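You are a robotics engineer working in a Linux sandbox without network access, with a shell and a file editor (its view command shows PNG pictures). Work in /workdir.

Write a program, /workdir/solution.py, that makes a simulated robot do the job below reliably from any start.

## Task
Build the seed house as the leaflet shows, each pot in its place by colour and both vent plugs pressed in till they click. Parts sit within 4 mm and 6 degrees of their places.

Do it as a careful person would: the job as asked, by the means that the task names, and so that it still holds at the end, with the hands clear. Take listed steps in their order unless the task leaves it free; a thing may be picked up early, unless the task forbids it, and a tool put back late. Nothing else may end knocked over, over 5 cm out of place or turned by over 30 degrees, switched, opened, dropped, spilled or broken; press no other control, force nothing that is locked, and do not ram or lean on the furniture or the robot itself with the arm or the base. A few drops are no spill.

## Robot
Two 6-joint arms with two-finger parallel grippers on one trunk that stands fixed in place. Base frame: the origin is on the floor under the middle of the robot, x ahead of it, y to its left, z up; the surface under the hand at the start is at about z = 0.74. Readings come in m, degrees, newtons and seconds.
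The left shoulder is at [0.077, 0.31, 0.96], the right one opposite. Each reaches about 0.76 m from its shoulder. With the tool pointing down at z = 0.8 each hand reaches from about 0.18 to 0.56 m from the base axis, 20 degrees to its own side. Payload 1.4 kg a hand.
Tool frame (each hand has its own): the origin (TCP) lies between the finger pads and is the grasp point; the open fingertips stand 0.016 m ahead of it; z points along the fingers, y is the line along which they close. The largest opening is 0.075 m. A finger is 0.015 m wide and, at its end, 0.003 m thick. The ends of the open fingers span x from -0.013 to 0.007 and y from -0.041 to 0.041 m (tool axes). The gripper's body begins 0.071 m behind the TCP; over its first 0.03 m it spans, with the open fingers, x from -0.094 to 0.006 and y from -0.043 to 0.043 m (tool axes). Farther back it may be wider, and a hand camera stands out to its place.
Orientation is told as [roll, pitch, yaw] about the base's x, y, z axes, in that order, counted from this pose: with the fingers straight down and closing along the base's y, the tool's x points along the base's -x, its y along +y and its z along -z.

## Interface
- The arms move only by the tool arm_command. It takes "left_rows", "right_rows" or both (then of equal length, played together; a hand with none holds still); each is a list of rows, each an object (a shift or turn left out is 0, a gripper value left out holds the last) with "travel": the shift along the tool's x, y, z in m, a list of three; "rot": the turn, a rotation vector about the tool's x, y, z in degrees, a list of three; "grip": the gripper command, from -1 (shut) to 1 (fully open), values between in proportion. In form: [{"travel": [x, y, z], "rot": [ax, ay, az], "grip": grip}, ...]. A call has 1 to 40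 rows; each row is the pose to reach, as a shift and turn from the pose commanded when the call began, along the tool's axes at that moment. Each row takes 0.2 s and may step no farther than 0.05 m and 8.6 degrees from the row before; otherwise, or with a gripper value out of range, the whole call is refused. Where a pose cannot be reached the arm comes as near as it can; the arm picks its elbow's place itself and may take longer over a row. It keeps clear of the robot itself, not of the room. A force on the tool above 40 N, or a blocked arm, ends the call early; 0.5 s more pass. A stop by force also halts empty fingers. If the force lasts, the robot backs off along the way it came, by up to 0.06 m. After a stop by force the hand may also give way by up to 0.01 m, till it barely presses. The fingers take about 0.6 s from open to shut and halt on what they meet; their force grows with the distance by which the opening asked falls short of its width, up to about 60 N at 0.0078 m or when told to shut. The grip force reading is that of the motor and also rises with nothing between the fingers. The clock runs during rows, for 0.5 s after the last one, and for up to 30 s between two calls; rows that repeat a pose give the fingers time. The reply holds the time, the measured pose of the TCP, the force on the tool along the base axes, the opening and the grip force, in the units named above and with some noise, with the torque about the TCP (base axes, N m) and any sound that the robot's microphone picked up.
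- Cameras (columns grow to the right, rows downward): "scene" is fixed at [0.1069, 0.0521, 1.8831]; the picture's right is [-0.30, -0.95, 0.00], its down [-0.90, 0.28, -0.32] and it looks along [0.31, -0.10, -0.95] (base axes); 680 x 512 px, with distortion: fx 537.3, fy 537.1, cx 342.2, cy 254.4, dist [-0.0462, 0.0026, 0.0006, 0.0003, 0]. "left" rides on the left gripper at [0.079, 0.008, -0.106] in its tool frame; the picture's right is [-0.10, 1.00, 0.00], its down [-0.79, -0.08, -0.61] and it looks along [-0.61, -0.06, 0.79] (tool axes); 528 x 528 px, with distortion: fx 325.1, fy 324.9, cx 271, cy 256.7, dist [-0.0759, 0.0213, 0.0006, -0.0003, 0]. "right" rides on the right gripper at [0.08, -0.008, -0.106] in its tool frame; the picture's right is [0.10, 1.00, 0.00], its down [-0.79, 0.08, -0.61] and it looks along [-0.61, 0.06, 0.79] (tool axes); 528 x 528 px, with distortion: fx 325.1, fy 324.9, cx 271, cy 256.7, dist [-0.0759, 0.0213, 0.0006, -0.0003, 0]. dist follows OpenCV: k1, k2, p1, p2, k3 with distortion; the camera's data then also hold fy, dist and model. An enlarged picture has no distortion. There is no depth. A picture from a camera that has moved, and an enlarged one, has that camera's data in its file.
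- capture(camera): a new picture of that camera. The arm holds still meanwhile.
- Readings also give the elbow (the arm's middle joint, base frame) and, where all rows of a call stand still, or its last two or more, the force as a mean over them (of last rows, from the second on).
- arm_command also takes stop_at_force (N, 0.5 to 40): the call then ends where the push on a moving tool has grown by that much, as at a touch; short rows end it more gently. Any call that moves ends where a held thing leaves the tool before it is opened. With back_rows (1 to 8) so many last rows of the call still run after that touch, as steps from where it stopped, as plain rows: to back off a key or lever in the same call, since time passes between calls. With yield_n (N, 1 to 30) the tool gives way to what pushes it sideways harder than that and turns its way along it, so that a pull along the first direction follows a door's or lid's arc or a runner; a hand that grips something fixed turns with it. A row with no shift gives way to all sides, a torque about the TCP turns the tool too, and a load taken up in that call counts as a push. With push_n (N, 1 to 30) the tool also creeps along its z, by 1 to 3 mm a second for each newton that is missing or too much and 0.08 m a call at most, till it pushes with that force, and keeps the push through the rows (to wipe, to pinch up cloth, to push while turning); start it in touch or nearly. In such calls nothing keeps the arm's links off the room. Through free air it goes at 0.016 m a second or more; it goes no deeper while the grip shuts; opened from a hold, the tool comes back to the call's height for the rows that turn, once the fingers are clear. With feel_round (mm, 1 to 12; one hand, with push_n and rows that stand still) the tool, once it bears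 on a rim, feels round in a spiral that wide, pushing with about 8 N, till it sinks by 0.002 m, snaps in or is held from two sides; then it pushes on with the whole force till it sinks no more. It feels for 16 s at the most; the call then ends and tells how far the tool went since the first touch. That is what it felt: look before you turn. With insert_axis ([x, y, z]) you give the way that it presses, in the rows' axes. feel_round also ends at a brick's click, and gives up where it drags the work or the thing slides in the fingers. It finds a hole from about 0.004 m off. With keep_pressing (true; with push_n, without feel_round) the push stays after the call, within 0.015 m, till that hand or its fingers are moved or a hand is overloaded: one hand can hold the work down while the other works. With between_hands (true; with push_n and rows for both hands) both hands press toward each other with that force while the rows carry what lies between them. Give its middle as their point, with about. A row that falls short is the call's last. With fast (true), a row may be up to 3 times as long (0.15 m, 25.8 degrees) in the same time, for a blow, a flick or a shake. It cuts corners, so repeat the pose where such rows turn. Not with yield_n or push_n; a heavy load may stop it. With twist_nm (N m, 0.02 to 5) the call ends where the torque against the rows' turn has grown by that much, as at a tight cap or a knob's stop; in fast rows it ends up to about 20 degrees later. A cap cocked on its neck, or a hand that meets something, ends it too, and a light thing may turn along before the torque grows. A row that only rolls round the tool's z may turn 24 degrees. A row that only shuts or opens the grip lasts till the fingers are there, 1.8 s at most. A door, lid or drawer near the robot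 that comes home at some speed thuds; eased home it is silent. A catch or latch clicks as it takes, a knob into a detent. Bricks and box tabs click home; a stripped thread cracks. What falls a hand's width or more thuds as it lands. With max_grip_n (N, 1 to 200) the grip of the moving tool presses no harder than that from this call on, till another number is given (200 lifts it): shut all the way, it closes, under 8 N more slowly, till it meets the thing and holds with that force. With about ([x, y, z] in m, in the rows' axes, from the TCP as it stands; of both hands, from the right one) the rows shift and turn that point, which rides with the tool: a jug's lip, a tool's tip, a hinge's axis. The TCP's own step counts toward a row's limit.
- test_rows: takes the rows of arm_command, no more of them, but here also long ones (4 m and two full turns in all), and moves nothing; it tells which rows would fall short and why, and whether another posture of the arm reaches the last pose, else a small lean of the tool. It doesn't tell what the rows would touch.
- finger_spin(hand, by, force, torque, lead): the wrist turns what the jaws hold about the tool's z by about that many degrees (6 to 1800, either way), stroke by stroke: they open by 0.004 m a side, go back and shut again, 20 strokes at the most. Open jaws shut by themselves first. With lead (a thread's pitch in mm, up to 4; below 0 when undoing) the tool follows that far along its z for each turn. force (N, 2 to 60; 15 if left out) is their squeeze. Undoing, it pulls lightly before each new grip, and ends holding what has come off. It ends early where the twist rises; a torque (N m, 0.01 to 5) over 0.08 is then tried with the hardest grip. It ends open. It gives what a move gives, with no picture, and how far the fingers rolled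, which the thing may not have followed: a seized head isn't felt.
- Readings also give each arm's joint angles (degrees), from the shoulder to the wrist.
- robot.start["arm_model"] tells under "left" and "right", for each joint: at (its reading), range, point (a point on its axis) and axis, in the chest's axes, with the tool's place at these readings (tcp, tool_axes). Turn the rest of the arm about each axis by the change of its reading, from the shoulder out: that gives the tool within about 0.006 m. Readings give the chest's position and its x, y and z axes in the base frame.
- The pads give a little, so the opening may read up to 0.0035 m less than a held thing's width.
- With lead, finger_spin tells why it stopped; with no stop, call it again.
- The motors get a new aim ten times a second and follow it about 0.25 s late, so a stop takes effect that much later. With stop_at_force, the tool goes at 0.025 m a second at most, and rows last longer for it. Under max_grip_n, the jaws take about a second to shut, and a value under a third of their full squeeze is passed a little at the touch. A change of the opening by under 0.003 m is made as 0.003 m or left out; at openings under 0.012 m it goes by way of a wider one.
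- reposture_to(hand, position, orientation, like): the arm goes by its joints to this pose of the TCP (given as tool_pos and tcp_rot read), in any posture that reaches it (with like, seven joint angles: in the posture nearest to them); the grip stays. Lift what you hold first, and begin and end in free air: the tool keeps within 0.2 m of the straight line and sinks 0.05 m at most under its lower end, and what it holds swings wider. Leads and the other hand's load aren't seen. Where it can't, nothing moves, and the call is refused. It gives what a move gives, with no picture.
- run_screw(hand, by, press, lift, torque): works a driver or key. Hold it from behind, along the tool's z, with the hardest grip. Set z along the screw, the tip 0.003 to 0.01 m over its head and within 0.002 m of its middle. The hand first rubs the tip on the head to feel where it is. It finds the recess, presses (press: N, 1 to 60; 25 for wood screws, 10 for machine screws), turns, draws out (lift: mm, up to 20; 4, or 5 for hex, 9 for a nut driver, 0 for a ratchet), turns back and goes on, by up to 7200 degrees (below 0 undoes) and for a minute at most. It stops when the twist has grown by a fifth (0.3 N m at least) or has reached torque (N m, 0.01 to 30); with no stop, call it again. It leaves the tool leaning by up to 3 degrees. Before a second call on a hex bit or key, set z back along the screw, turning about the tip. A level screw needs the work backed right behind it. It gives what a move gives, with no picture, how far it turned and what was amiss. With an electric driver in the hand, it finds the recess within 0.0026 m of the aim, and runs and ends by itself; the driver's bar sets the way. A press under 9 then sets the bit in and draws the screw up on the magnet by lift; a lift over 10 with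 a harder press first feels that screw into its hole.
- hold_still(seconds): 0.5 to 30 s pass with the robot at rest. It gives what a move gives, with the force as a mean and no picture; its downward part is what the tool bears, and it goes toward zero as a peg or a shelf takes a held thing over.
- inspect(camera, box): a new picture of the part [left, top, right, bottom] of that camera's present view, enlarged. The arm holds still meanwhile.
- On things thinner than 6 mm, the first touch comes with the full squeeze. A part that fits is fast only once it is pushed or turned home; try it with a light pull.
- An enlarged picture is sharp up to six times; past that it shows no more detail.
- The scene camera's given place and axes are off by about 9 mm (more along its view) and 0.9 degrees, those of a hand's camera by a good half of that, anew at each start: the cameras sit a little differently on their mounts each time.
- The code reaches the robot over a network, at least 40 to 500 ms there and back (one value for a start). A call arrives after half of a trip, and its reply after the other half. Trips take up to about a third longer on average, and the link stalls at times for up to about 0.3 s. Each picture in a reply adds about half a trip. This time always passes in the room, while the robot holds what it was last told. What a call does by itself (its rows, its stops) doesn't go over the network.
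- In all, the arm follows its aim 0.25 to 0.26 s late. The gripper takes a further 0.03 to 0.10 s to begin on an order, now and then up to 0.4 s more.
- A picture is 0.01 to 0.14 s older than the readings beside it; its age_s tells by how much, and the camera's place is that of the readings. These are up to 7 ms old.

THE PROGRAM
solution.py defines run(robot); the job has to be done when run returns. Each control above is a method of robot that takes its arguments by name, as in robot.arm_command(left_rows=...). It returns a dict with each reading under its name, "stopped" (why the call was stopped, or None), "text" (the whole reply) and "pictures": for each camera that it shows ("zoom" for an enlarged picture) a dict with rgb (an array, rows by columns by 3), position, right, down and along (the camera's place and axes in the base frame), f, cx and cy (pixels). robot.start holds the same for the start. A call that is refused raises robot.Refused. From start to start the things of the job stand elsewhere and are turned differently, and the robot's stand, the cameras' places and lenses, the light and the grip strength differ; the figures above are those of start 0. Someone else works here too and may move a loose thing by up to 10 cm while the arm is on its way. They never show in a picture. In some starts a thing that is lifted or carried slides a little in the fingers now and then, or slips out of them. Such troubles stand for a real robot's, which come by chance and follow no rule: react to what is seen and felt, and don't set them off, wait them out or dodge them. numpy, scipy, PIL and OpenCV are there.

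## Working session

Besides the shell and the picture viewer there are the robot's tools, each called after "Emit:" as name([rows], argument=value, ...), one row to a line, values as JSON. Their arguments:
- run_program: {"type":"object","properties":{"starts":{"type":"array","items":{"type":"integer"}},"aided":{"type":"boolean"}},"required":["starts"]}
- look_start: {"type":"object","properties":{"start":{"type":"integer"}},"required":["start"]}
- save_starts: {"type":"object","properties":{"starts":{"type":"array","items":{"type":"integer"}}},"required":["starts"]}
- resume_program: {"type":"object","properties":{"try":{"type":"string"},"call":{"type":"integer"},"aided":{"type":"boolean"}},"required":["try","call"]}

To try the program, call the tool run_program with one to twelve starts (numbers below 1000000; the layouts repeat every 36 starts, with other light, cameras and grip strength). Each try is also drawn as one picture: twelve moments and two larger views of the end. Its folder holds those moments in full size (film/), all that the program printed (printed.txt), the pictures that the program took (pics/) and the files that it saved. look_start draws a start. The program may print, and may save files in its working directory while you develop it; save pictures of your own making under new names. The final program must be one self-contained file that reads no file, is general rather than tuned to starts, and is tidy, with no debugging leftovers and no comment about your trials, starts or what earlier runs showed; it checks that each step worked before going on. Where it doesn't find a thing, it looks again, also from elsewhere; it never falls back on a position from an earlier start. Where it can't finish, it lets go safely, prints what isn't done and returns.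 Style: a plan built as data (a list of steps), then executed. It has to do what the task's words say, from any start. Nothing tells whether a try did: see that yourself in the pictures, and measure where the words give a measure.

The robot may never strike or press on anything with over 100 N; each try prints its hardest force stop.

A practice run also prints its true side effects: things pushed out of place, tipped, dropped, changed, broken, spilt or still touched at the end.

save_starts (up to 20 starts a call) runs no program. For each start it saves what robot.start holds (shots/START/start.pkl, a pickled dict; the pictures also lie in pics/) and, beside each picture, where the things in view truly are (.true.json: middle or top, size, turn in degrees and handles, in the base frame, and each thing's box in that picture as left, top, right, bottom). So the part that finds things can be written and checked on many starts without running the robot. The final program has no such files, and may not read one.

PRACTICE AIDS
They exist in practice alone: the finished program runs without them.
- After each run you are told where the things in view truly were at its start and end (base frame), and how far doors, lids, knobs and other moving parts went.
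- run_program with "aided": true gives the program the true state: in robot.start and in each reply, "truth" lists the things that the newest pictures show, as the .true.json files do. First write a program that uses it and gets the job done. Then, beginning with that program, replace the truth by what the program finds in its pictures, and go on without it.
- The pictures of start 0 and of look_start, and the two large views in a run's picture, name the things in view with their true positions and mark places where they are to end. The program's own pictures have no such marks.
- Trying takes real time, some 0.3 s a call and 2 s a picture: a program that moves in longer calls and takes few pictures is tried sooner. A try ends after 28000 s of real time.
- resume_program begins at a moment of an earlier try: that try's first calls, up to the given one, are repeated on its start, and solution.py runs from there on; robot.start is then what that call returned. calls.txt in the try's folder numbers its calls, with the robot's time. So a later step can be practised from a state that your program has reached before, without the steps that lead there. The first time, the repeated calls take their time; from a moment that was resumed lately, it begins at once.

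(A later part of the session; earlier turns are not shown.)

Emit:
run_program(starts=[0], aided=true)

```text
start 0: the program ran to its end; ended at 6 s after 9 calls; force stops 0; side effects: none; picture: runs/004_start0/film.png
truly, at the start (base frame, m): seed house base middle [0.5, -0.016, 0.754], turned 17.0 degrees; seedling pot middle [0.279, 0.008, 0.763], turned 113.0 degrees; seedling pot middle [0.476, 0.172, 0.763], turned -38.0 degrees; seedling pot middle [0.371, 0.35, 0.763], turned 139.0 degrees; seedling pot middle [0.503, 0.279, 0.763], turned 78.0 degrees; seedling pot middle [0.402, 0.271, 0.763], turned -133.0 degrees; seedling pot middle [0.312, 0.174, 0.763], turned 158.0 degrees; corner post middle [0.447, -0.399, 0.808], turned -92.0 degrees; corner post middle [0.499, -0.402, 0.808], turned -92.0 degrees; corner post middle [0.395, -0.397, 0.808], turned -92.0 degrees; corner post middle [0.343, -0.395, 0.808], turned -92.0 degrees; long pane middle [0.436, -0.294, 0.796], turned -5.0 degrees; long pane middle [0.439, -0.258, 0.796], turned -5.0 degrees; short pane middle [0.442, -0.223, 0.796], turned -5.0 degrees; short pane middle [0.445, -0.187, 0.796], turned -5.0 degrees; seed house roof middle [0.544, 0.467, 0.758], turned -71.0 degrees
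truly, at the end (base frame, m): seed house base middle [0.5, -0.016, 0.754], turned 17.0 degrees; seedling pot middle [0.279, 0.008, 0.763], turned 113.0 degrees; seedling pot middle [0.476, 0.172, 0.763], turned -38.0 degrees; seedling pot middle [0.371, 0.35, 0.763], turned 139.0 degrees; seedling pot middle [0.503, 0.279, 0.763], turned 78.0 degrees; seedling pot middle [0.402, 0.271, 0.763], turned -133.0 degrees; seedling pot middle [0.312, 0.174, 0.763], turned 158.0 degrees; corner post middle [0.447, -0.399, 0.808], turned -92.0 degrees; corner post middle [0.499, -0.402, 0.808], turned -92.0 degrees; corner post middle [0.395, -0.397, 0.808], turned -92.0 degrees; corner post middle [0.343, -0.395, 0.808], turned -92.0 degrees; long pane middle [0.436, -0.294, 0.796], turned -5.0 degrees; long pane middle [0.439, -0.258, 0.796], turned -5.0 degrees; short pane middle [0.442, -0.223, 0.796], turned -5.0 degrees; short pane middle [0.445, -0.187, 0.796], turned -5.0 degrees; seed house roof middle [0.544, 0.467, 0.758], turned -71.0 degrees
ere)', 'right hand would fall short': 'row 1, 2 (row 1: joint 4 at its end (1 is at the shoulder); short by 0.048 m and 0.0 degrees; no clear posture reaches the last pose from here)', 'truth': [{'name': 'seed house base', 'centre': [0.5, -0.016, 0.754], 'size': [0.25, 0.192, 0.028], 'yaw': 17.0, 'tilt': 0, 'foot_top_z': [0.74, 0.768]}, {'name': 'seedling pot', 'centre': [0.279, 0.008, 0.763], 'size': [0.044, 0.044, 0.046], 'yaw': 113.0, 'tilt': 0, 'foot_top_z': [0.74, 0.786]}, {'name': 'seedling pot', 'centre': [0.476, 0.172, 0.763], 'size': [0.044, 0.044, 0.046], 'yaw': -38.0, 'tilt': 0, 'foot_top_z': [0.74, 0.786]}, {'name': 'seedling pot', 'centre': [0.371, 0.35, 0.763], 'size': [0.044, 0.044, 0.046], 'yaw': 139.0, 'tilt':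 0, 'foot_top_z': [0.74, 0.786]}, {'name': 'seedling pot', 'centre': [0.503, 0.279, 0.763], 'size': [0.044, 0.044, 0.046], 'yaw': 78.0, 'tilt': 0, 'foot_top_z': [0.74, 0.786]}, {'name': 'seedling pot', 'centre': [0.402, 0.271, 0.763], 'size': [0.044, 0.044, 0.046], 'yaw': -133.0, 'tilt': 0, 'foot_top_z': [0.74, 0.786]}, {'name': 'seedling pot', 'centre': [0.312, 0.174, 0.763], 'size': [0.044, 0.044, 0.046], 'yaw': 158.0, 'tilt': 0, 'foot_top_z': [0.74, 0.786]}, {'name': 'corner post', 'centre': [0.447, -0.399, 0.808], 'size': [0.02, 0.02, 0.125], 'yaw': -92.0, 'tilt': 0, 'foot_top_z': [0.746, 0.871]}, {'name': 'corner post', 'centre': [0.499, -0.402, 0.808], 'size': [0.02, 0.02, 0.125], 'yaw': -92.0, 'tilt': 0, 'foot_top_z': [0.746, 0.871]}, {'name': 'corner post', 'centre': [0.395, -0.397, 0.808], 'size': [0.02, 0.02, 0.125], 'yaw': -92.0, 'tilt': 0, 'foot_top_z': [0.746, 0.871]}, {'name': 'corner post', 'centre': [0.343, -0.395, 0.808], 'size': [0.02, 0.02, 0.125], 'yaw': -92.0, 'tilt': 0, 'foot_top_z': [0.746, 0.871]}, {'name': 'long pane', 'centre': [0.436, -0.294, 0.796], 'size': [0.198, 0.003, 0.1], 'yaw': -5.0, 'tilt': 0, 'foot_top_z': [0.746, 0.846]}, {'name': 'long pane', 'centre': [0.439, -0.258, 0.796], 'size': [0.198, 0.003, 0.1], 'yaw': -5.0, 'tilt': 0, 'foot_top_z': [0.746, 0.846]}, {'name': 'short pane', 'centre': [0.442, -0.223, 0.796], 'size': [0.138, 0.003, 0.1], 'yaw': -5.0, 'tilt': 0, 'foot_top_z': [0.746, 0.846]}, {'name': 'short pane', 'centre': [0.445, -0.187, 0.796], 'size': [0.138, 0.003, 0.1], 'yaw': -5.0, 'tilt': 0, 'foot_top_z': [0.746, 0.846]}, {'name': 'seed house roof', 'centre': [0.544, 0.467, 0.758], 'size': [0.238, 0.178, 0.036], 'yaw': -71.0, 'tilt': 0, 'foot_top_z': [0.74, 0.776]}], 'pictures': {}}
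```

```bash
cd /workdir; ls runs/004_start0 runs/004_start0/pics; cut -c1-900 runs/004_start0/printed.txt; cat runs/004_start0/calls.txt
```

```text
runs/004_start0:
calls.txt
film
film.png
pics
printed.txt
solution.py

runs/004_start0/pics:
000_left.json
000_left.png
000_right.json
000_right.png
000_scene.json
000_scene.png
001_zoom.json
001_zoom.png
002_zoom.json
002_zoom.png
003_zoom.json
003_zoom.png
004_zoom.json
004_zoom.png
005_zoom.json
005_zoom.png
006_zoom.json
006_zoom.png
009_right.json
009_right.png
['Refused', 'start']
2.87 times; it has an f, cx and cy of its own
{'position': array([0.1069, 0.0521, 1.8831]), 'right': array([-0.3012, -0.9536,  0.    ]), 'down': array([-0.9024,  0.285 , -0.3231]), 'along': array([ 0.3081, -0.0973, -0.9464]), 'f': 1543.3, 'cx': 536.4, 'cy': 684.0, 'age_s': 0.048} (513, 680, 3)
time_s: 5.1
left_tool_pos: [0.276, 0.4465, 0.9632]
left_tcp_rot: [0.0, 0.4, 0.1]
left_force: [-0.9, -0.6, -0.5]
left_mean force: [-0.17, -0.3, -0.22]
left_wrist_torque: [0.03, 0.0, 0.03]
left_grip_width: 0.0749
left_grip_force: 0.0
left_joint angles: [-29.3, 6.2, 0.0, 102.0, 72.3, 90.2, -29.2]
left_elbow: [0.1019, 0.3241, 1.2219]
right_tool_pos: [0.2521, -0.4777, 0.9894]
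right_tcp_rot: [0.1, -0.1, -0.1]
right_force: [0.5, -1.6, 0.5]
right_mean force: [0.2, -0.12, 0.18]
right_wrist_torque: [-0.02, 0.0, 0.03]
right_grip_width: 0.0
right_grip_force: 46.0
right_joint angles: [-37.1, 5.0, 0.0, 97.2, 77.8, 89.8, -37.0]
right_elbow: [0.0949, -0.3261, 1.2232]
right joints allow a turn about the tool's z of: [160.0, -80.0]
chest position: [0.0001, 0.0, 0.9601]
chest axes: [[1.0, 0.0, 0.0], [0.0, 1.0, 0.0], [0.0, 0.0, 1.0]]
dict_keys([])
taken
dict_keys(['right'])
{'stopped': None, 'text': 'right hand would fall short: row 1, 2 (row 1: joint 4 at its end (1 is at the shoulder); short by 0.048 m and 0.0 degrees; no clear posture reaches the last pose from here)', 'right hand would fall short': 'row 1, 2 (row 1: joint 4 at its end (1 is at the shoulder); short by 0.048 m and 0.0 degrees; no clear posture reaches the last pose from here)', 'truth': [{'name': 'seed house base', 'centre': [0.5, -0.016, 0.754], 'size': [0.25, 0.192, 0.028], 'yaw': 17.0, 'tilt': 0, 'foot_top_z': [0.74, 0.768]}, {'name': 'seedling pot', 'centre': [0.279, 0.008, 0.763], 'size': [0.044, 0.044, 0.046], 'yaw': 113.0, 'tilt': 0, 'foot_top_z': [0.74, 0.786]}, {'name': 'seedling pot', 'centre': [0.476, 0.172, 0.763], 'size': [0.044, 0.044, 0.046], 'yaw': -38.0, 'tilt': 0, 'foot_top_z': [0.74, 0.786]}, {'name': 'seedling pot', 'centre': [0.371, 0.35, 0.763], 'size': [0.044, 0.044
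1 0.2 s inspect
2 0.8 s inspect
3 1.4 s inspect
4 2.0 s inspect
5 2.7 s inspect
6 3.3 s inspect
7 5.1 s arm_command
8 5.5 s capture
9 6.1 s test_rows
```

View /workdir/runs/004_start0/pics/001_zoom.png

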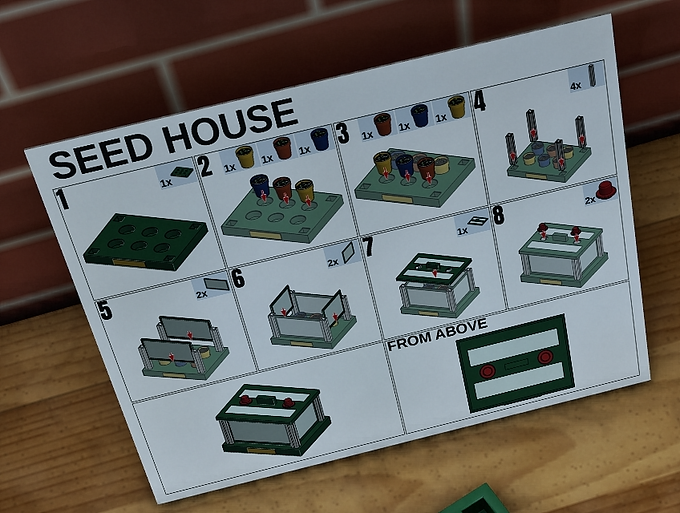

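View /workdir/runs/004_start0/pics/002_zoom.png

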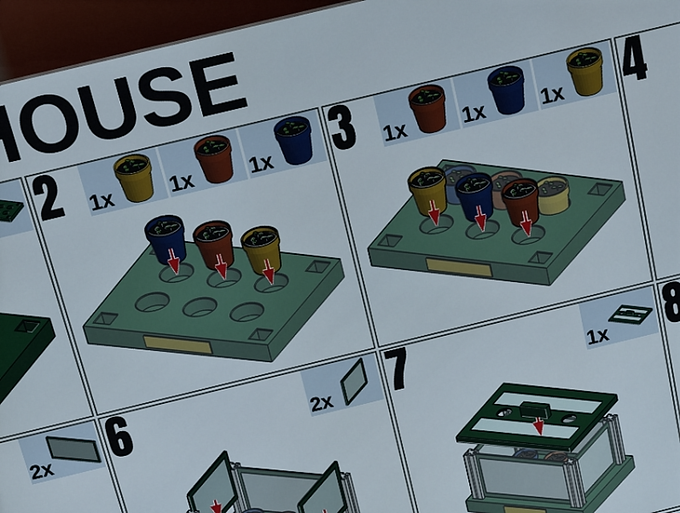

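View /workdir/runs/004_start0/pics/003_zoom.png

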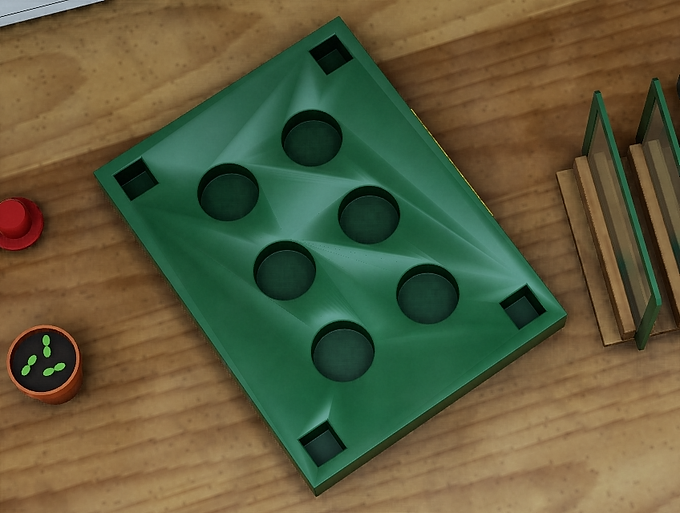

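View /workdir/runs/004_start0/pics/004_zoom.png

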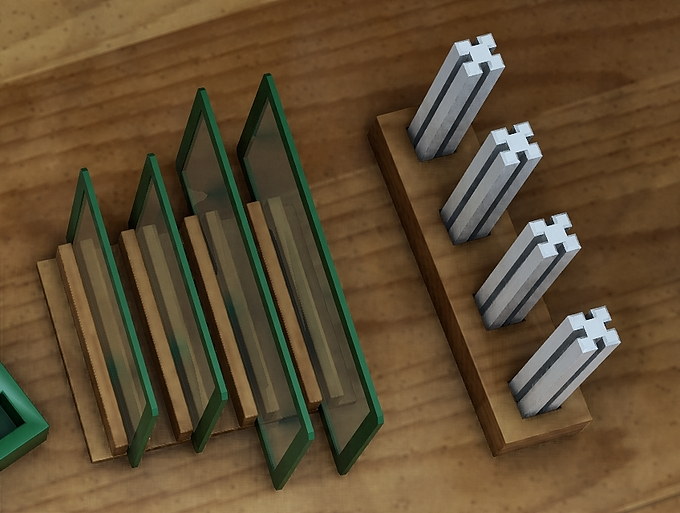

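View /workdir/runs/004_start0/pics/005_zoom.png

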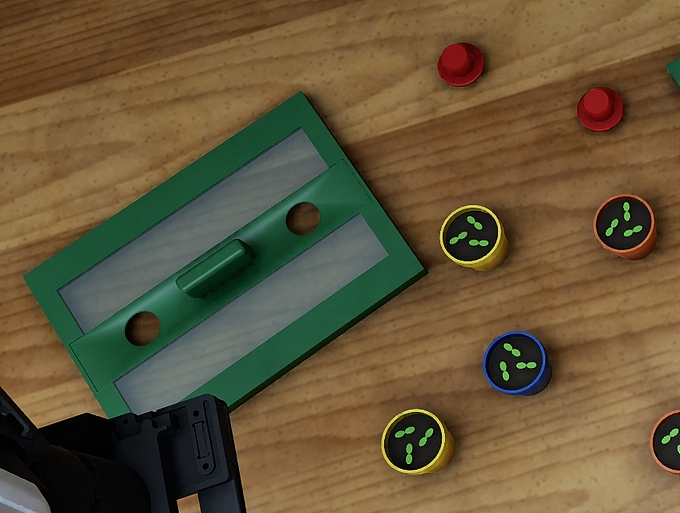

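View /workdir/runs/004_start0/pics/009_right.png

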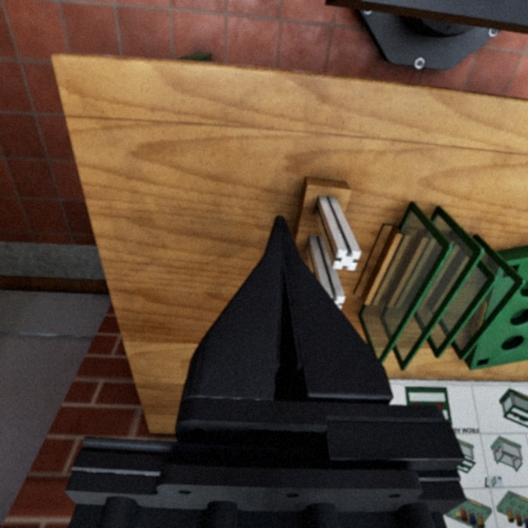

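View /workdir/runs/004_start0/film.png

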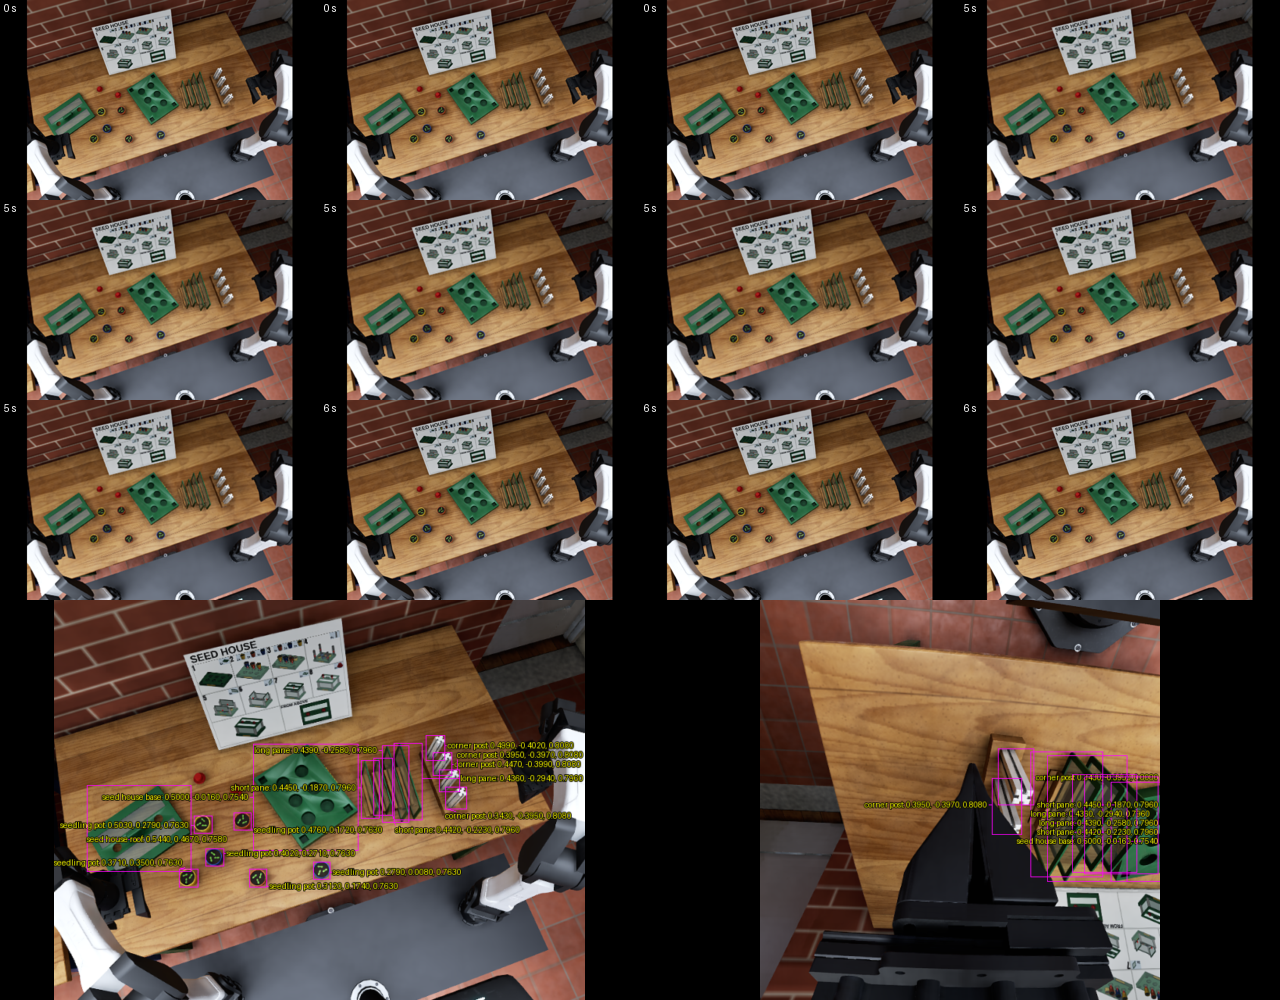

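```bash
cd /workdir; cat > dev/kin0.py <<'E'
import pickle,numpy as np
from scipy.spatial.transform import Rotation as Ro
np.set_printoptions(precision=4,suppress=True,linewidth=160)
def fk(m,q):
    R=np.eye(3);t=np.zeros(3)
    pts=[];ax=[]
    for i in range(7):
        a=np.array(m['axis'][i]);p=np.array(m['point'][i])
        pts.append(R@p+t);ax.append(R@a)
        if np.linalg.norm(a)<.5: continue
        Ri=Ro.from_rotvec(a/np.linalg.norm(a)*np.radians(q[i]-m['at'][i])).as_matrix()
        t=t+R@(p-Ri@p);R=R@Ri
    return R@np.array(m['tcp'])+t,R@np.array(m['tool_axes']).T,np.array(pts),np.array(ax)
D=[pickle.load(open(f'shots/{s}/start.pkl','rb')) for s in range(36)]
for h in ['left','right']:
  for s in [0,1,5]:
    m=D[s]['arm_model'][h]
    p,R,pts,ax=fk(m,[0,0,0,90,0,90,0])
    print(h,s,p,'\n',R,'\n',np.hstack([pts,ax]))
  m=D[0]['arm_model'][h]
  print([np.round(1000*np.linalg.norm(fk(m,d['arm_model'][h]['at'])[0]-d['arm_model'][h]['tcp']),1).item() for d in D])
for d in D[:8]:
    for h in ['left','right']:
        p=d['pictures'][h]
        m=d['arm_model'][h]; R=np.array(m['tool_axes']).T
        print(h,p['f'],p['cx'],p['cy'],p['dist'],p['rgb'].shape,R.T@(p['position']-np.array(d[h+'_tool_pos'])),R.T@p['along'],R.T@p['right'])
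E
python3 dev/kin0.py
```

```text
left 0 [0.5653 0.3    0.28  ] 
 [[ 0.0001  0.      1.    ]
 [-0.0001  1.     -0.    ]
 [-1.     -0.0001  0.0001]] 
 [[ 0.06    0.3    -0.0409  0.      0.     -1.    ]
 [ 0.08    0.3     0.      0.0001  1.      0.    ]
 [ 0.08    0.3     0.      0.      0.      0.    ]
 [ 0.08    0.3     0.264   0.0001  1.     -0.    ]
 [ 0.325   0.3     0.324   0.0001  1.     -0.    ]
 [ 0.399   0.3     0.3635 -0.0001  0.      1.    ]
 [ 0.4343  0.2999  0.324  -1.      0.     -0.0001]]
left 1 [0.5653 0.3    0.28  ] 
 [[-0.0001  0.      1.    ]
 [ 0.      1.     -0.0001]
 [-1.      0.0001 -0.0001]] 
 [[ 0.06    0.3    -0.0409  0.      0.     -1.    ]
 [ 0.08    0.3     0.      0.      1.      0.    ]
 [ 0.08    0.3     0.      0.      0.      0.    ]
 [ 0.0801  0.3     0.264   0.      1.      0.    ]
 [ 0.325   0.3     0.324   0.      1.     -0.    ]
 [ 0.3991  0.3     0.3634  0.0001 -0.      1.    ]
 [ 0.4343  0.3     0.3239 -1.      0.0001  0.0001]]
left 5 [0.5653 0.3    0.28  ] 
 [[-0.0001  0.0001  1.    ]
 [ 0.0001  1.     -0.0001]
 [-1.      0.0001 -0.0001]] 
 [[ 0.06    0.3    -0.0409  0.      0.     -1.    ]
 [ 0.08    0.3    -0.      0.0001  1.      0.    ]
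 [ 0.08    0.3    -0.      0.      0.      0.    ]
 [ 0.08    0.2999  0.264   0.0001  1.     -0.    ]
 [ 0.325   0.3     0.324   0.0001  1.     -0.    ]
 [ 0.399   0.3     0.3635  0.0001 -0.0001  1.    ]
 [ 0.4343  0.3     0.324  -1.      0.0001  0.0001]]
[0.0, 0.1, 0.1, 0.1, 0.1, 0.1, 0.0, 0.1, 0.0, 0.1, 0.1, 0.0, 0.1, 0.0, 0.1, 0.1, 0.0, 0.1, 0.1, 0.1, 0.0, 0.1, 0.1, 0.1, 0.1, 0.1, 0.1, 0.1, 0.1, 0.0, 0.1, 0.1, 0.0, 0.0, 0.1, 0.1]
right 0 [ 0.5653 -0.3     0.28  ] 
 [[ 0.0001  0.0001  1.    ]
 [-0.      1.     -0.0001]
 [-1.     -0.      0.0001]] 
 [[ 0.06   -0.3    -0.0409  0.      0.      1.    ]
 [ 0.0801 -0.3    -0.      0.      1.      0.    ]
 [ 0.0801 -0.3    -0.      0.      0.      0.    ]
 [ 0.08   -0.3     0.264   0.      1.     -0.    ]
 [ 0.325  -0.3     0.324   0.      1.     -0.    ]
 [ 0.399  -0.3     0.3636  0.0001 -0.     -1.    ]
 [ 0.4343 -0.3     0.324   1.     -0.0001  0.0001]]
right 1 [ 0.5653 -0.3     0.2801] 
 [[ 0.0001 -0.      1.    ]
 [ 0.      1.     -0.    ]
 [-1.      0.      0.0001]] 
 [[ 0.06   -0.3    -0.0409  0.      0.      1.    ]
 [ 0.08   -0.2999  0.      0.      1.      0.    ]
 [ 0.08   -0.2999  0.      0.      0.      0.    ]
 [ 0.08   -0.3     0.264   0.      1.     -0.    ]
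 [ 0.325  -0.2999  0.3241  0.      1.     -0.    ]
 [ 0.399  -0.3     0.3636  0.0002 -0.     -1.    ]
 [ 0.4343 -0.3     0.3241  1.     -0.      0.0001]]
right 5 [ 0.5652 -0.3001  0.2801] 
 [[ 0.0001  0.      1.    ]
 [-0.0001  1.      0.0001]
 [-1.     -0.0001  0.0001]] 
 [[ 0.06   -0.3    -0.0409  0.      0.      1.    ]
 [ 0.08   -0.3    -0.      0.0001  1.      0.    ]
 [ 0.08   -0.3    -0.      0.      0.      0.    ]
 [ 0.0799 -0.3     0.264   0.0001  1.      0.    ]
 [ 0.325  -0.3     0.324   0.0001  1.     -0.    ]
 [ 0.399  -0.3     0.3635  0.0001 -0.     -1.    ]
 [ 0.4343 -0.3     0.324   1.      0.0001  0.0001]]
[0.0, 0.1, 0.1, 0.1, 0.1, 0.1, 0.1, 0.1, 0.1, 0.0, 0.0, 0.1, 0.1, 0.1, 0.0, 0.1, 0.1, 0.1, 0.1, 0.1, 0.1, 0.0, 0.0, 0.1, 0.0, 0.1, 0.1, 0.1, 0.1, 0.1, 0.0, 0.1, 0.0, 0.0, 0.1, 0.1]
left 325.1 271.0 256.7 [-0.0759  0.0213  0.0006 -0.0003  0.    ] (528, 528, 3) [ 0.0792  0.008  -0.1062] [-0.6092 -0.058   0.791 ] [-0.096   0.9953 -0.0009]
right 325.1 271.0 256.7 [-0.0759  0.0213  0.0006 -0.0003  0.    ] (528, 528, 3) [ 0.0794 -0.0078 -0.107 ] [-0.6088  0.0614  0.7909] [ 0.099   0.9952 -0.001 ]
left 325.1 271.0 256.7 [-0.0759  0.0213  0.0006 -0.0003  0.    ] (528, 528, 3) [ 0.0799  0.0081 -0.1062] [-0.6081 -0.0598  0.7916] [-0.0972  0.9953  0.0005]
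right 325.1 271.0 256.7 [-0.0759  0.0213  0.0006 -0.0003  0.    ] (528, 528, 3) [ 0.0793 -0.0075 -0.1068] [-0.6082  0.0593  0.7916] [0.098  0.9952 0.0006]
left 325.1 271.0 256.7 [-0.0759  0.0213  0.0006 -0.0003  0.    ] (528, 528, 3) [ 0.0794  0.0074 -0.1063] [-0.6098 -0.0584  0.7905] [-0.0968  0.9953 -0.0009]
right 325.1 271.0 256.7 [-0.0759  0.0213  0.0006 -0.0003  0.    ] (528, 528, 3) [ 0.0795 -0.008  -0.1067] [-0.6096  0.0605  0.7904] [ 0.0983  0.9952 -0.0003]
left 325.1 271.0 256.7 [-0.0759  0.0213  0.0006 -0.0003  0.    ] (528, 528, 3) [ 0.0799  0.008  -0.1065] [-0.6092 -0.0602  0.7907] [-0.0979  0.9952  0.0002]
right 325.1 271.0 256.7 [-0.0759  0.0213  0.0006 -0.0003  0.    ] (528, 528, 3) [ 0.0798 -0.0077 -0.1069] [-0.6095  0.0591  0.7905] [0.097  0.9952 0.0005]
left 325.1 271.0 256.7 [-0.0759  0.0213  0.0006 -0.0003  0.    ] (528, 528, 3) [ 0.0801  0.0081 -0.1063] [-0.6095 -0.0594  0.7906] [-0.0982  0.9951 -0.001 ]
right 325.1 271.0 256.7 [-0.0759  0.0213  0.0006 -0.0003  0.    ] (528, 528, 3) [ 0.0798 -0.0074 -0.107 ] [-0.6096  0.0605  0.7904] [ 0.0971  0.9952 -0.0013]
left 325.1 271.0 256.7 [-0.0759  0.0213  0.0006 -0.0003  0.    ] (528, 528, 3) [ 0.0796  0.0078 -0.1065] [-0.6097 -0.0591  0.7905] [-0.0972  0.9953 -0.0008]
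right 325.1 271.0 256.7 [-0.0759  0.0213  0.0006 -0.0003  0.    ] (528, 528, 3) [ 0.0799 -0.0078 -0.1068] [-0.6097  0.0603  0.7903] [ 0.0976  0.9953 -0.0005]
left 325.1 271.0 256.7 [-0.0759  0.0213  0.0006 -0.0003  0.    ] (528, 528, 3) [ 0.0793  0.0077 -0.1061] [-0.6085 -0.0566  0.7915] [-0.0962  0.9953 -0.0028]
right 325.1 271.0 256.7 [-0.0759  0.0213  0.0006 -0.0003  0.    ] (528, 528, 3) [ 0.0795 -0.0079 -0.1069] [-0.6085  0.063   0.7911] [ 0.0989  0.9952 -0.003 ]
left 325.1 271.0 256.7 [-0.0759  0.0213  0.0006 -0.0003  0.    ] (528, 528, 3) [ 0.0797  0.0074 -0.1061] [-0.6098 -0.0595  0.7904] [-0.0976  0.9953 -0.0004]
right 325.1 271.0 256.7 [-0.0759  0.0213  0.0006 -0.0003  0.    ] (528, 528, 3) [ 0.0797 -0.0081 -0.1072] [-0.6094  0.0596  0.7906] [ 0.0974  0.9952 -0.0001]
```

```bash
cd /workdir; cat > dev/ortho.py <<'E'
import pickle,numpy as np,cv2
def proj(p,P):
    R=np.array([p['right'],p['down'],p['along']]);c=(P-p['position'])@R.T
    x=c[...,0]/c[...,2];y=c[...,1]/c[...,2]
    if 'dist' in p:
        k1,k2,p1,p2,k3=p['dist'];r2=x*x+y*y;g=1+k1*r2+k2*r2*r2
        x,y=x*g+2*p1*x*y+p2*(r2+2*x*x),y*g+p1*(r2+2*y*y)+2*p2*x*y
    return np.stack([p['f']*x+p['cx'],p.get('fy',p['f'])*y+p['cy']],-1)
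if __name__=='__main__':
  ims=[]
  for s in range(36):
    d=pickle.load(open(f'shots/{s}/start.pkl','rb'));p=d['pictures']['scene']
    X,Y=np.meshgrid(np.arange(1.0,0.0,-.004),np.arange(.85,-.65,-.004),indexing='ij')
    uv=proj(p,np.stack([X,Y,X*0+.75],-1)).astype(np.float32)
    im=cv2.remap(p['rgb'],uv[...,0],uv[...,1],cv2.INTER_LINEAR)
    f=im.astype(float);m=((f[...,0]>2.8*f[...,1])&(f[...,0]>2.8*f[...,2])&(f[...,0]>80)).astype(np.uint8)
    n,l,st,c=cv2.connectedComponentsWithStats(cv2.morphologyEx(m,cv2.MORPH_OPEN,np.ones((5,5))))
    pl=[(round(1-.004*c[i][1],3),round(.85-.004*c[i][0],3)) for i in range(1,n) if 30<st[i,4]<250]
    print(s,[(float(a),float(b),round(float(np.hypot(a-.06,b-.3)),2)) for a,b in pl])
    for y in (.3,-.3):
        cv2.circle(im,(int((.85-y)/.004),int(.94/.004)),int(.5/.004),(0,255,255),1)
    cv2.putText(im,str(s),(10,30),0,1,(255,255,0),2)
    ims.append(im)
  for g in range(2):
    m=np.vstack([np.hstack(ims[g*18+i*3:g*18+i*3+3]) for i in range(6)])
    cv2.imwrite(f'pics/o{g}.png',m[...,::-1])
E
python3 dev/ortho.py
```

```text
0 [(0.644, 0.259, 0.59), (0.575, 0.163, 0.53)]
1 [(0.688, 0.311, 0.63)]
2 [(0.607, 0.246, 0.55), (0.564, 0.388, 0.51)]
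3 [(0.63, 0.362, 0.57), (0.618, 0.3, 0.56)]
4 [(0.55, 0.176, 0.51), (0.547, 0.298, 0.49)]
5 [(0.616, 0.273, 0.56), (0.589, 0.172, 0.54)]
6 [(0.588, 0.289, 0.53), (0.544, 0.192, 0.5)]
7 []
8 [(0.562, 0.222, 0.51), (0.541, 0.327, 0.48)]
9 [(0.514, 0.346, 0.46), (0.482, 0.414, 0.44)]
10 [(0.569, 0.09, 0.55), (0.56, 0.16, 0.52)]
11 [(0.634, 0.334, 0.58), (0.606, 0.278, 0.55)]
12 []
13 [(0.614, 0.422, 0.57), (0.584, 0.324, 0.52)]
14 [(0.594, 0.168, 0.55), (0.524, 0.216, 0.47)]
15 [(0.723, 0.147, 0.68), (0.716, 0.304, 0.66), (0.501, 0.243, 0.44)]
16 [(0.63, 0.164, 0.59), (0.567, 0.194, 0.52)]
17 [(0.563, 0.168, 0.52), (0.514, 0.374, 0.46)]
18 [(0.626, 0.392, 0.57), (0.472, 0.424, 0.43)]
19 [(0.564, 0.311, 0.5), (0.544, 0.418, 0.5)]
20 [(0.576, 0.352, 0.52), (0.543, 0.441, 0.5)]
21 [(0.552, 0.288, 0.49)]
22 [(0.584, 0.304, 0.52), (0.58, 0.388, 0.53)]
23 [(0.646, 0.138, 0.61), (0.626, 0.33, 0.57)]
24 [(0.588, 0.336, 0.53), (0.531, 0.486, 0.51)]
25 [(0.504, 0.374, 0.45), (0.497, 0.261, 0.44), (0.38, 0.29, 0.32), (0.27, 0.272, 0.21)]
26 [(0.622, 0.308, 0.56), (0.609, 0.223, 0.55)]
27 [(0.624, 0.222, 0.57), (0.576, 0.128, 0.54)]
28 [(0.696, 0.322, 0.64), (0.58, 0.268, 0.52)]
29 []
30 [(0.592, 0.068, 0.58), (0.562, 0.152, 0.52)]
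31 []
32 [(0.574, 0.37, 0.52), (0.568, 0.294, 0.51)]
33 [(0.494, 0.318, 0.43)]
34 [(0.618, 0.198, 0.57), (0.616, 0.119, 0.58)]
35 [(0.636, 0.19, 0.59), (0.562, 0.224, 0.51)]
```

View /workdir/pics/o0.png

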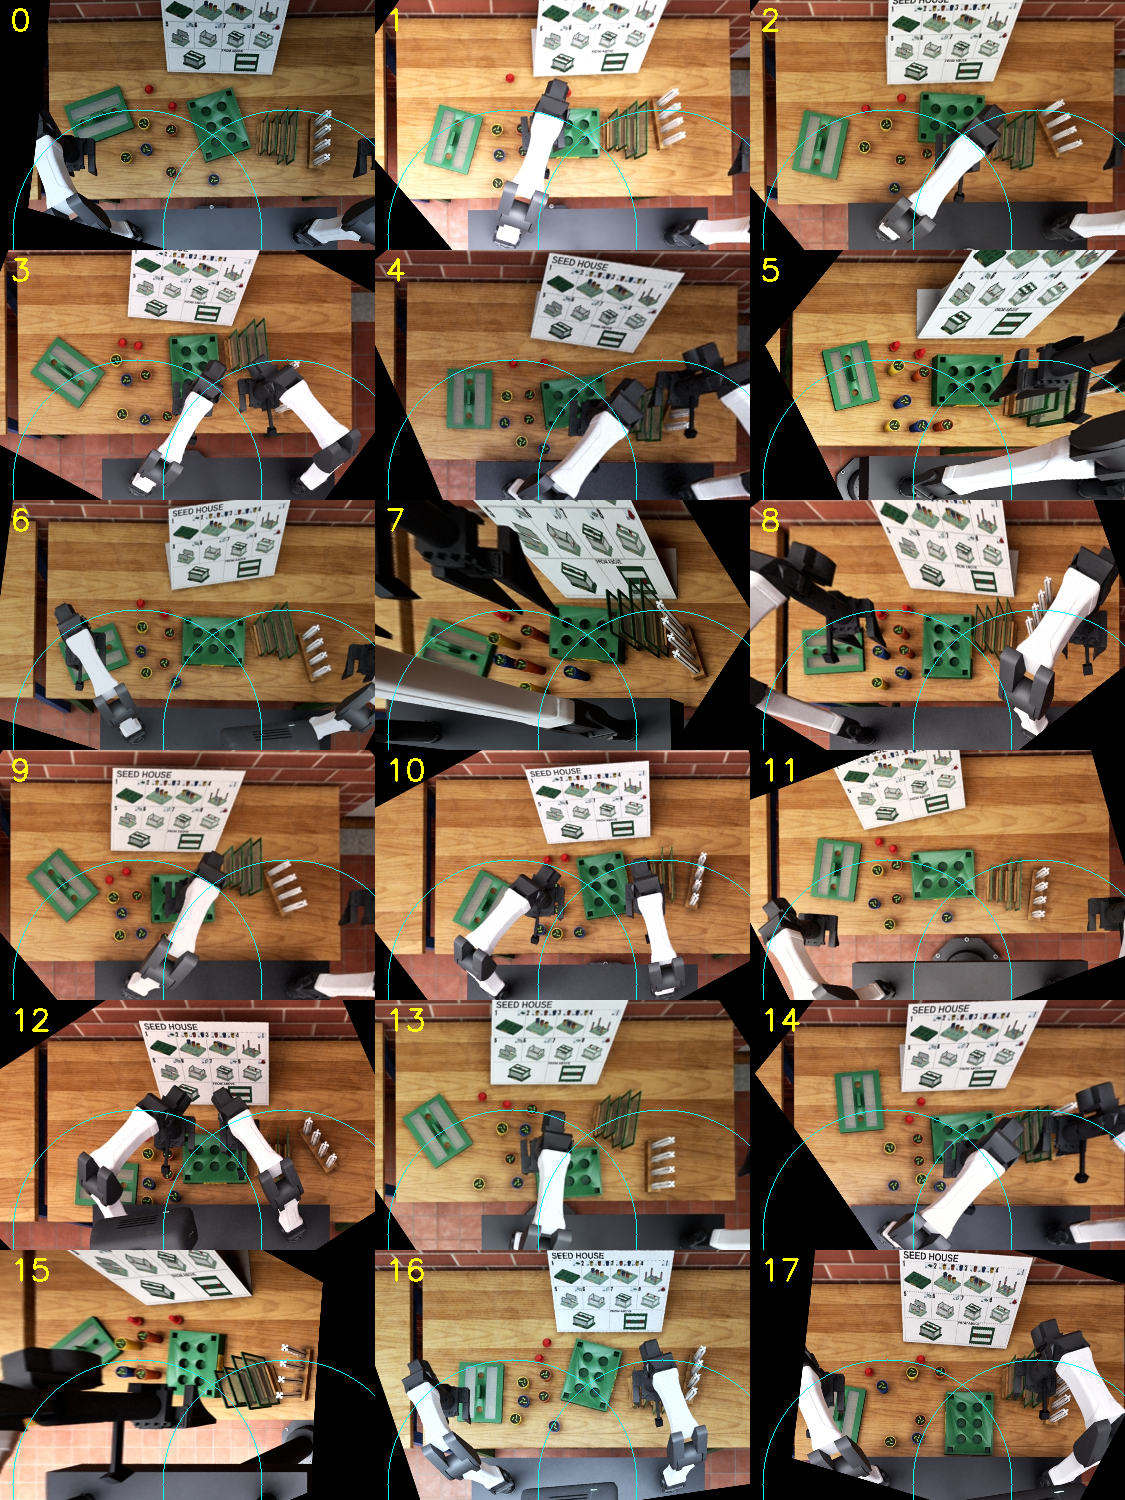

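```bash
cd /workdir; cat > dev/leaf0.py <<'E'
import pickle,numpy as np,cv2
out=[]
for s in range(36):
    d=pickle.load(open(f'shots/{s}/start.pkl','rb'));im=d['pictures']['scene']['rgb']
    hsv=cv2.cvtColor(im,cv2.COLOR_RGB2HSV)
    m=((hsv[...,1]<70)&(hsv[...,2]>110)).astype(np.uint8)
    m=cv2.morphologyEx(m,cv2.MORPH_OPEN,np.ones((3,3)))
    cs,hi=cv2.findContours(m,cv2.RETR_CCOMP,cv2.CHAIN_APPROX_SIMPLE)
    best=None
    for i,c in enumerate(cs):
        if hi[0,i,3]>=0: continue
        nh=int((hi[0,:,3]==i).sum())
        h=cv2.convexHull(c);q=cv2.approxPolyDP(h,0.03*cv2.arcLength(h,True),True)
        if len(q)==4 and cv2.contourArea(h)>4000 and (best is None or nh>best[0]): best=(nh,q[:,0].astype(np.float32))
    if best is None or best[0]<5: continue
    q=best[1]; p=d['pictures']['scene']
    # order: highest two = top
    from ortho import proj
    up=proj(p,np.array([[.75,0,.8],[.85,0,1.0],[.75,-.1,.8]]));u=up[1]-up[0];r=up[2]-up[0]
    c=np.linalg.solve(np.array([r,u]).T,(q-q.mean(0)).T).T
    o=np.argsort(-np.arctan2(c[:,1]/c[:,1].std(),c[:,0]/c[:,0].std()))
    H=cv2.getPerspectiveTransform(q[o],np.float32([[0,0],[600,0],[600,450],[0,450]]))
    w=cv2.warpPerspective(im,H,(600,450),flags=cv2.INTER_CUBIC)[40:180,140:460].copy()
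    cv2.putText(w,str(s),(0,135),0,.8,(255,0,255),2);out.append(w)
while len(out)%4: out.append(out[0]*0)
cv2.imwrite('pics/leaf.png',np.vstack([np.hstack(out[i:i+4]) for i in range(0,len(out),4)])[...,::-1])
E
cd dev; cd ..; PYTHONPATH=dev python3 dev/leaf0.py
```

```text
Traceback (most recent call last):
  File "/workdir/dev/leaf0.py", line 1, in <module>
    import pickle,numpy as np,cv2
ModuleNotFoundError: No module named 'cv2'
```

View /workdir/pics/leaf.png

```text
The path /workdir/pics/leaf.png does not exist. Please provide a valid path.
```

```bash
cd /workdir; echo $PYTHONPATH; python3 dev/leaf0.py
```

```text
(no output)
```

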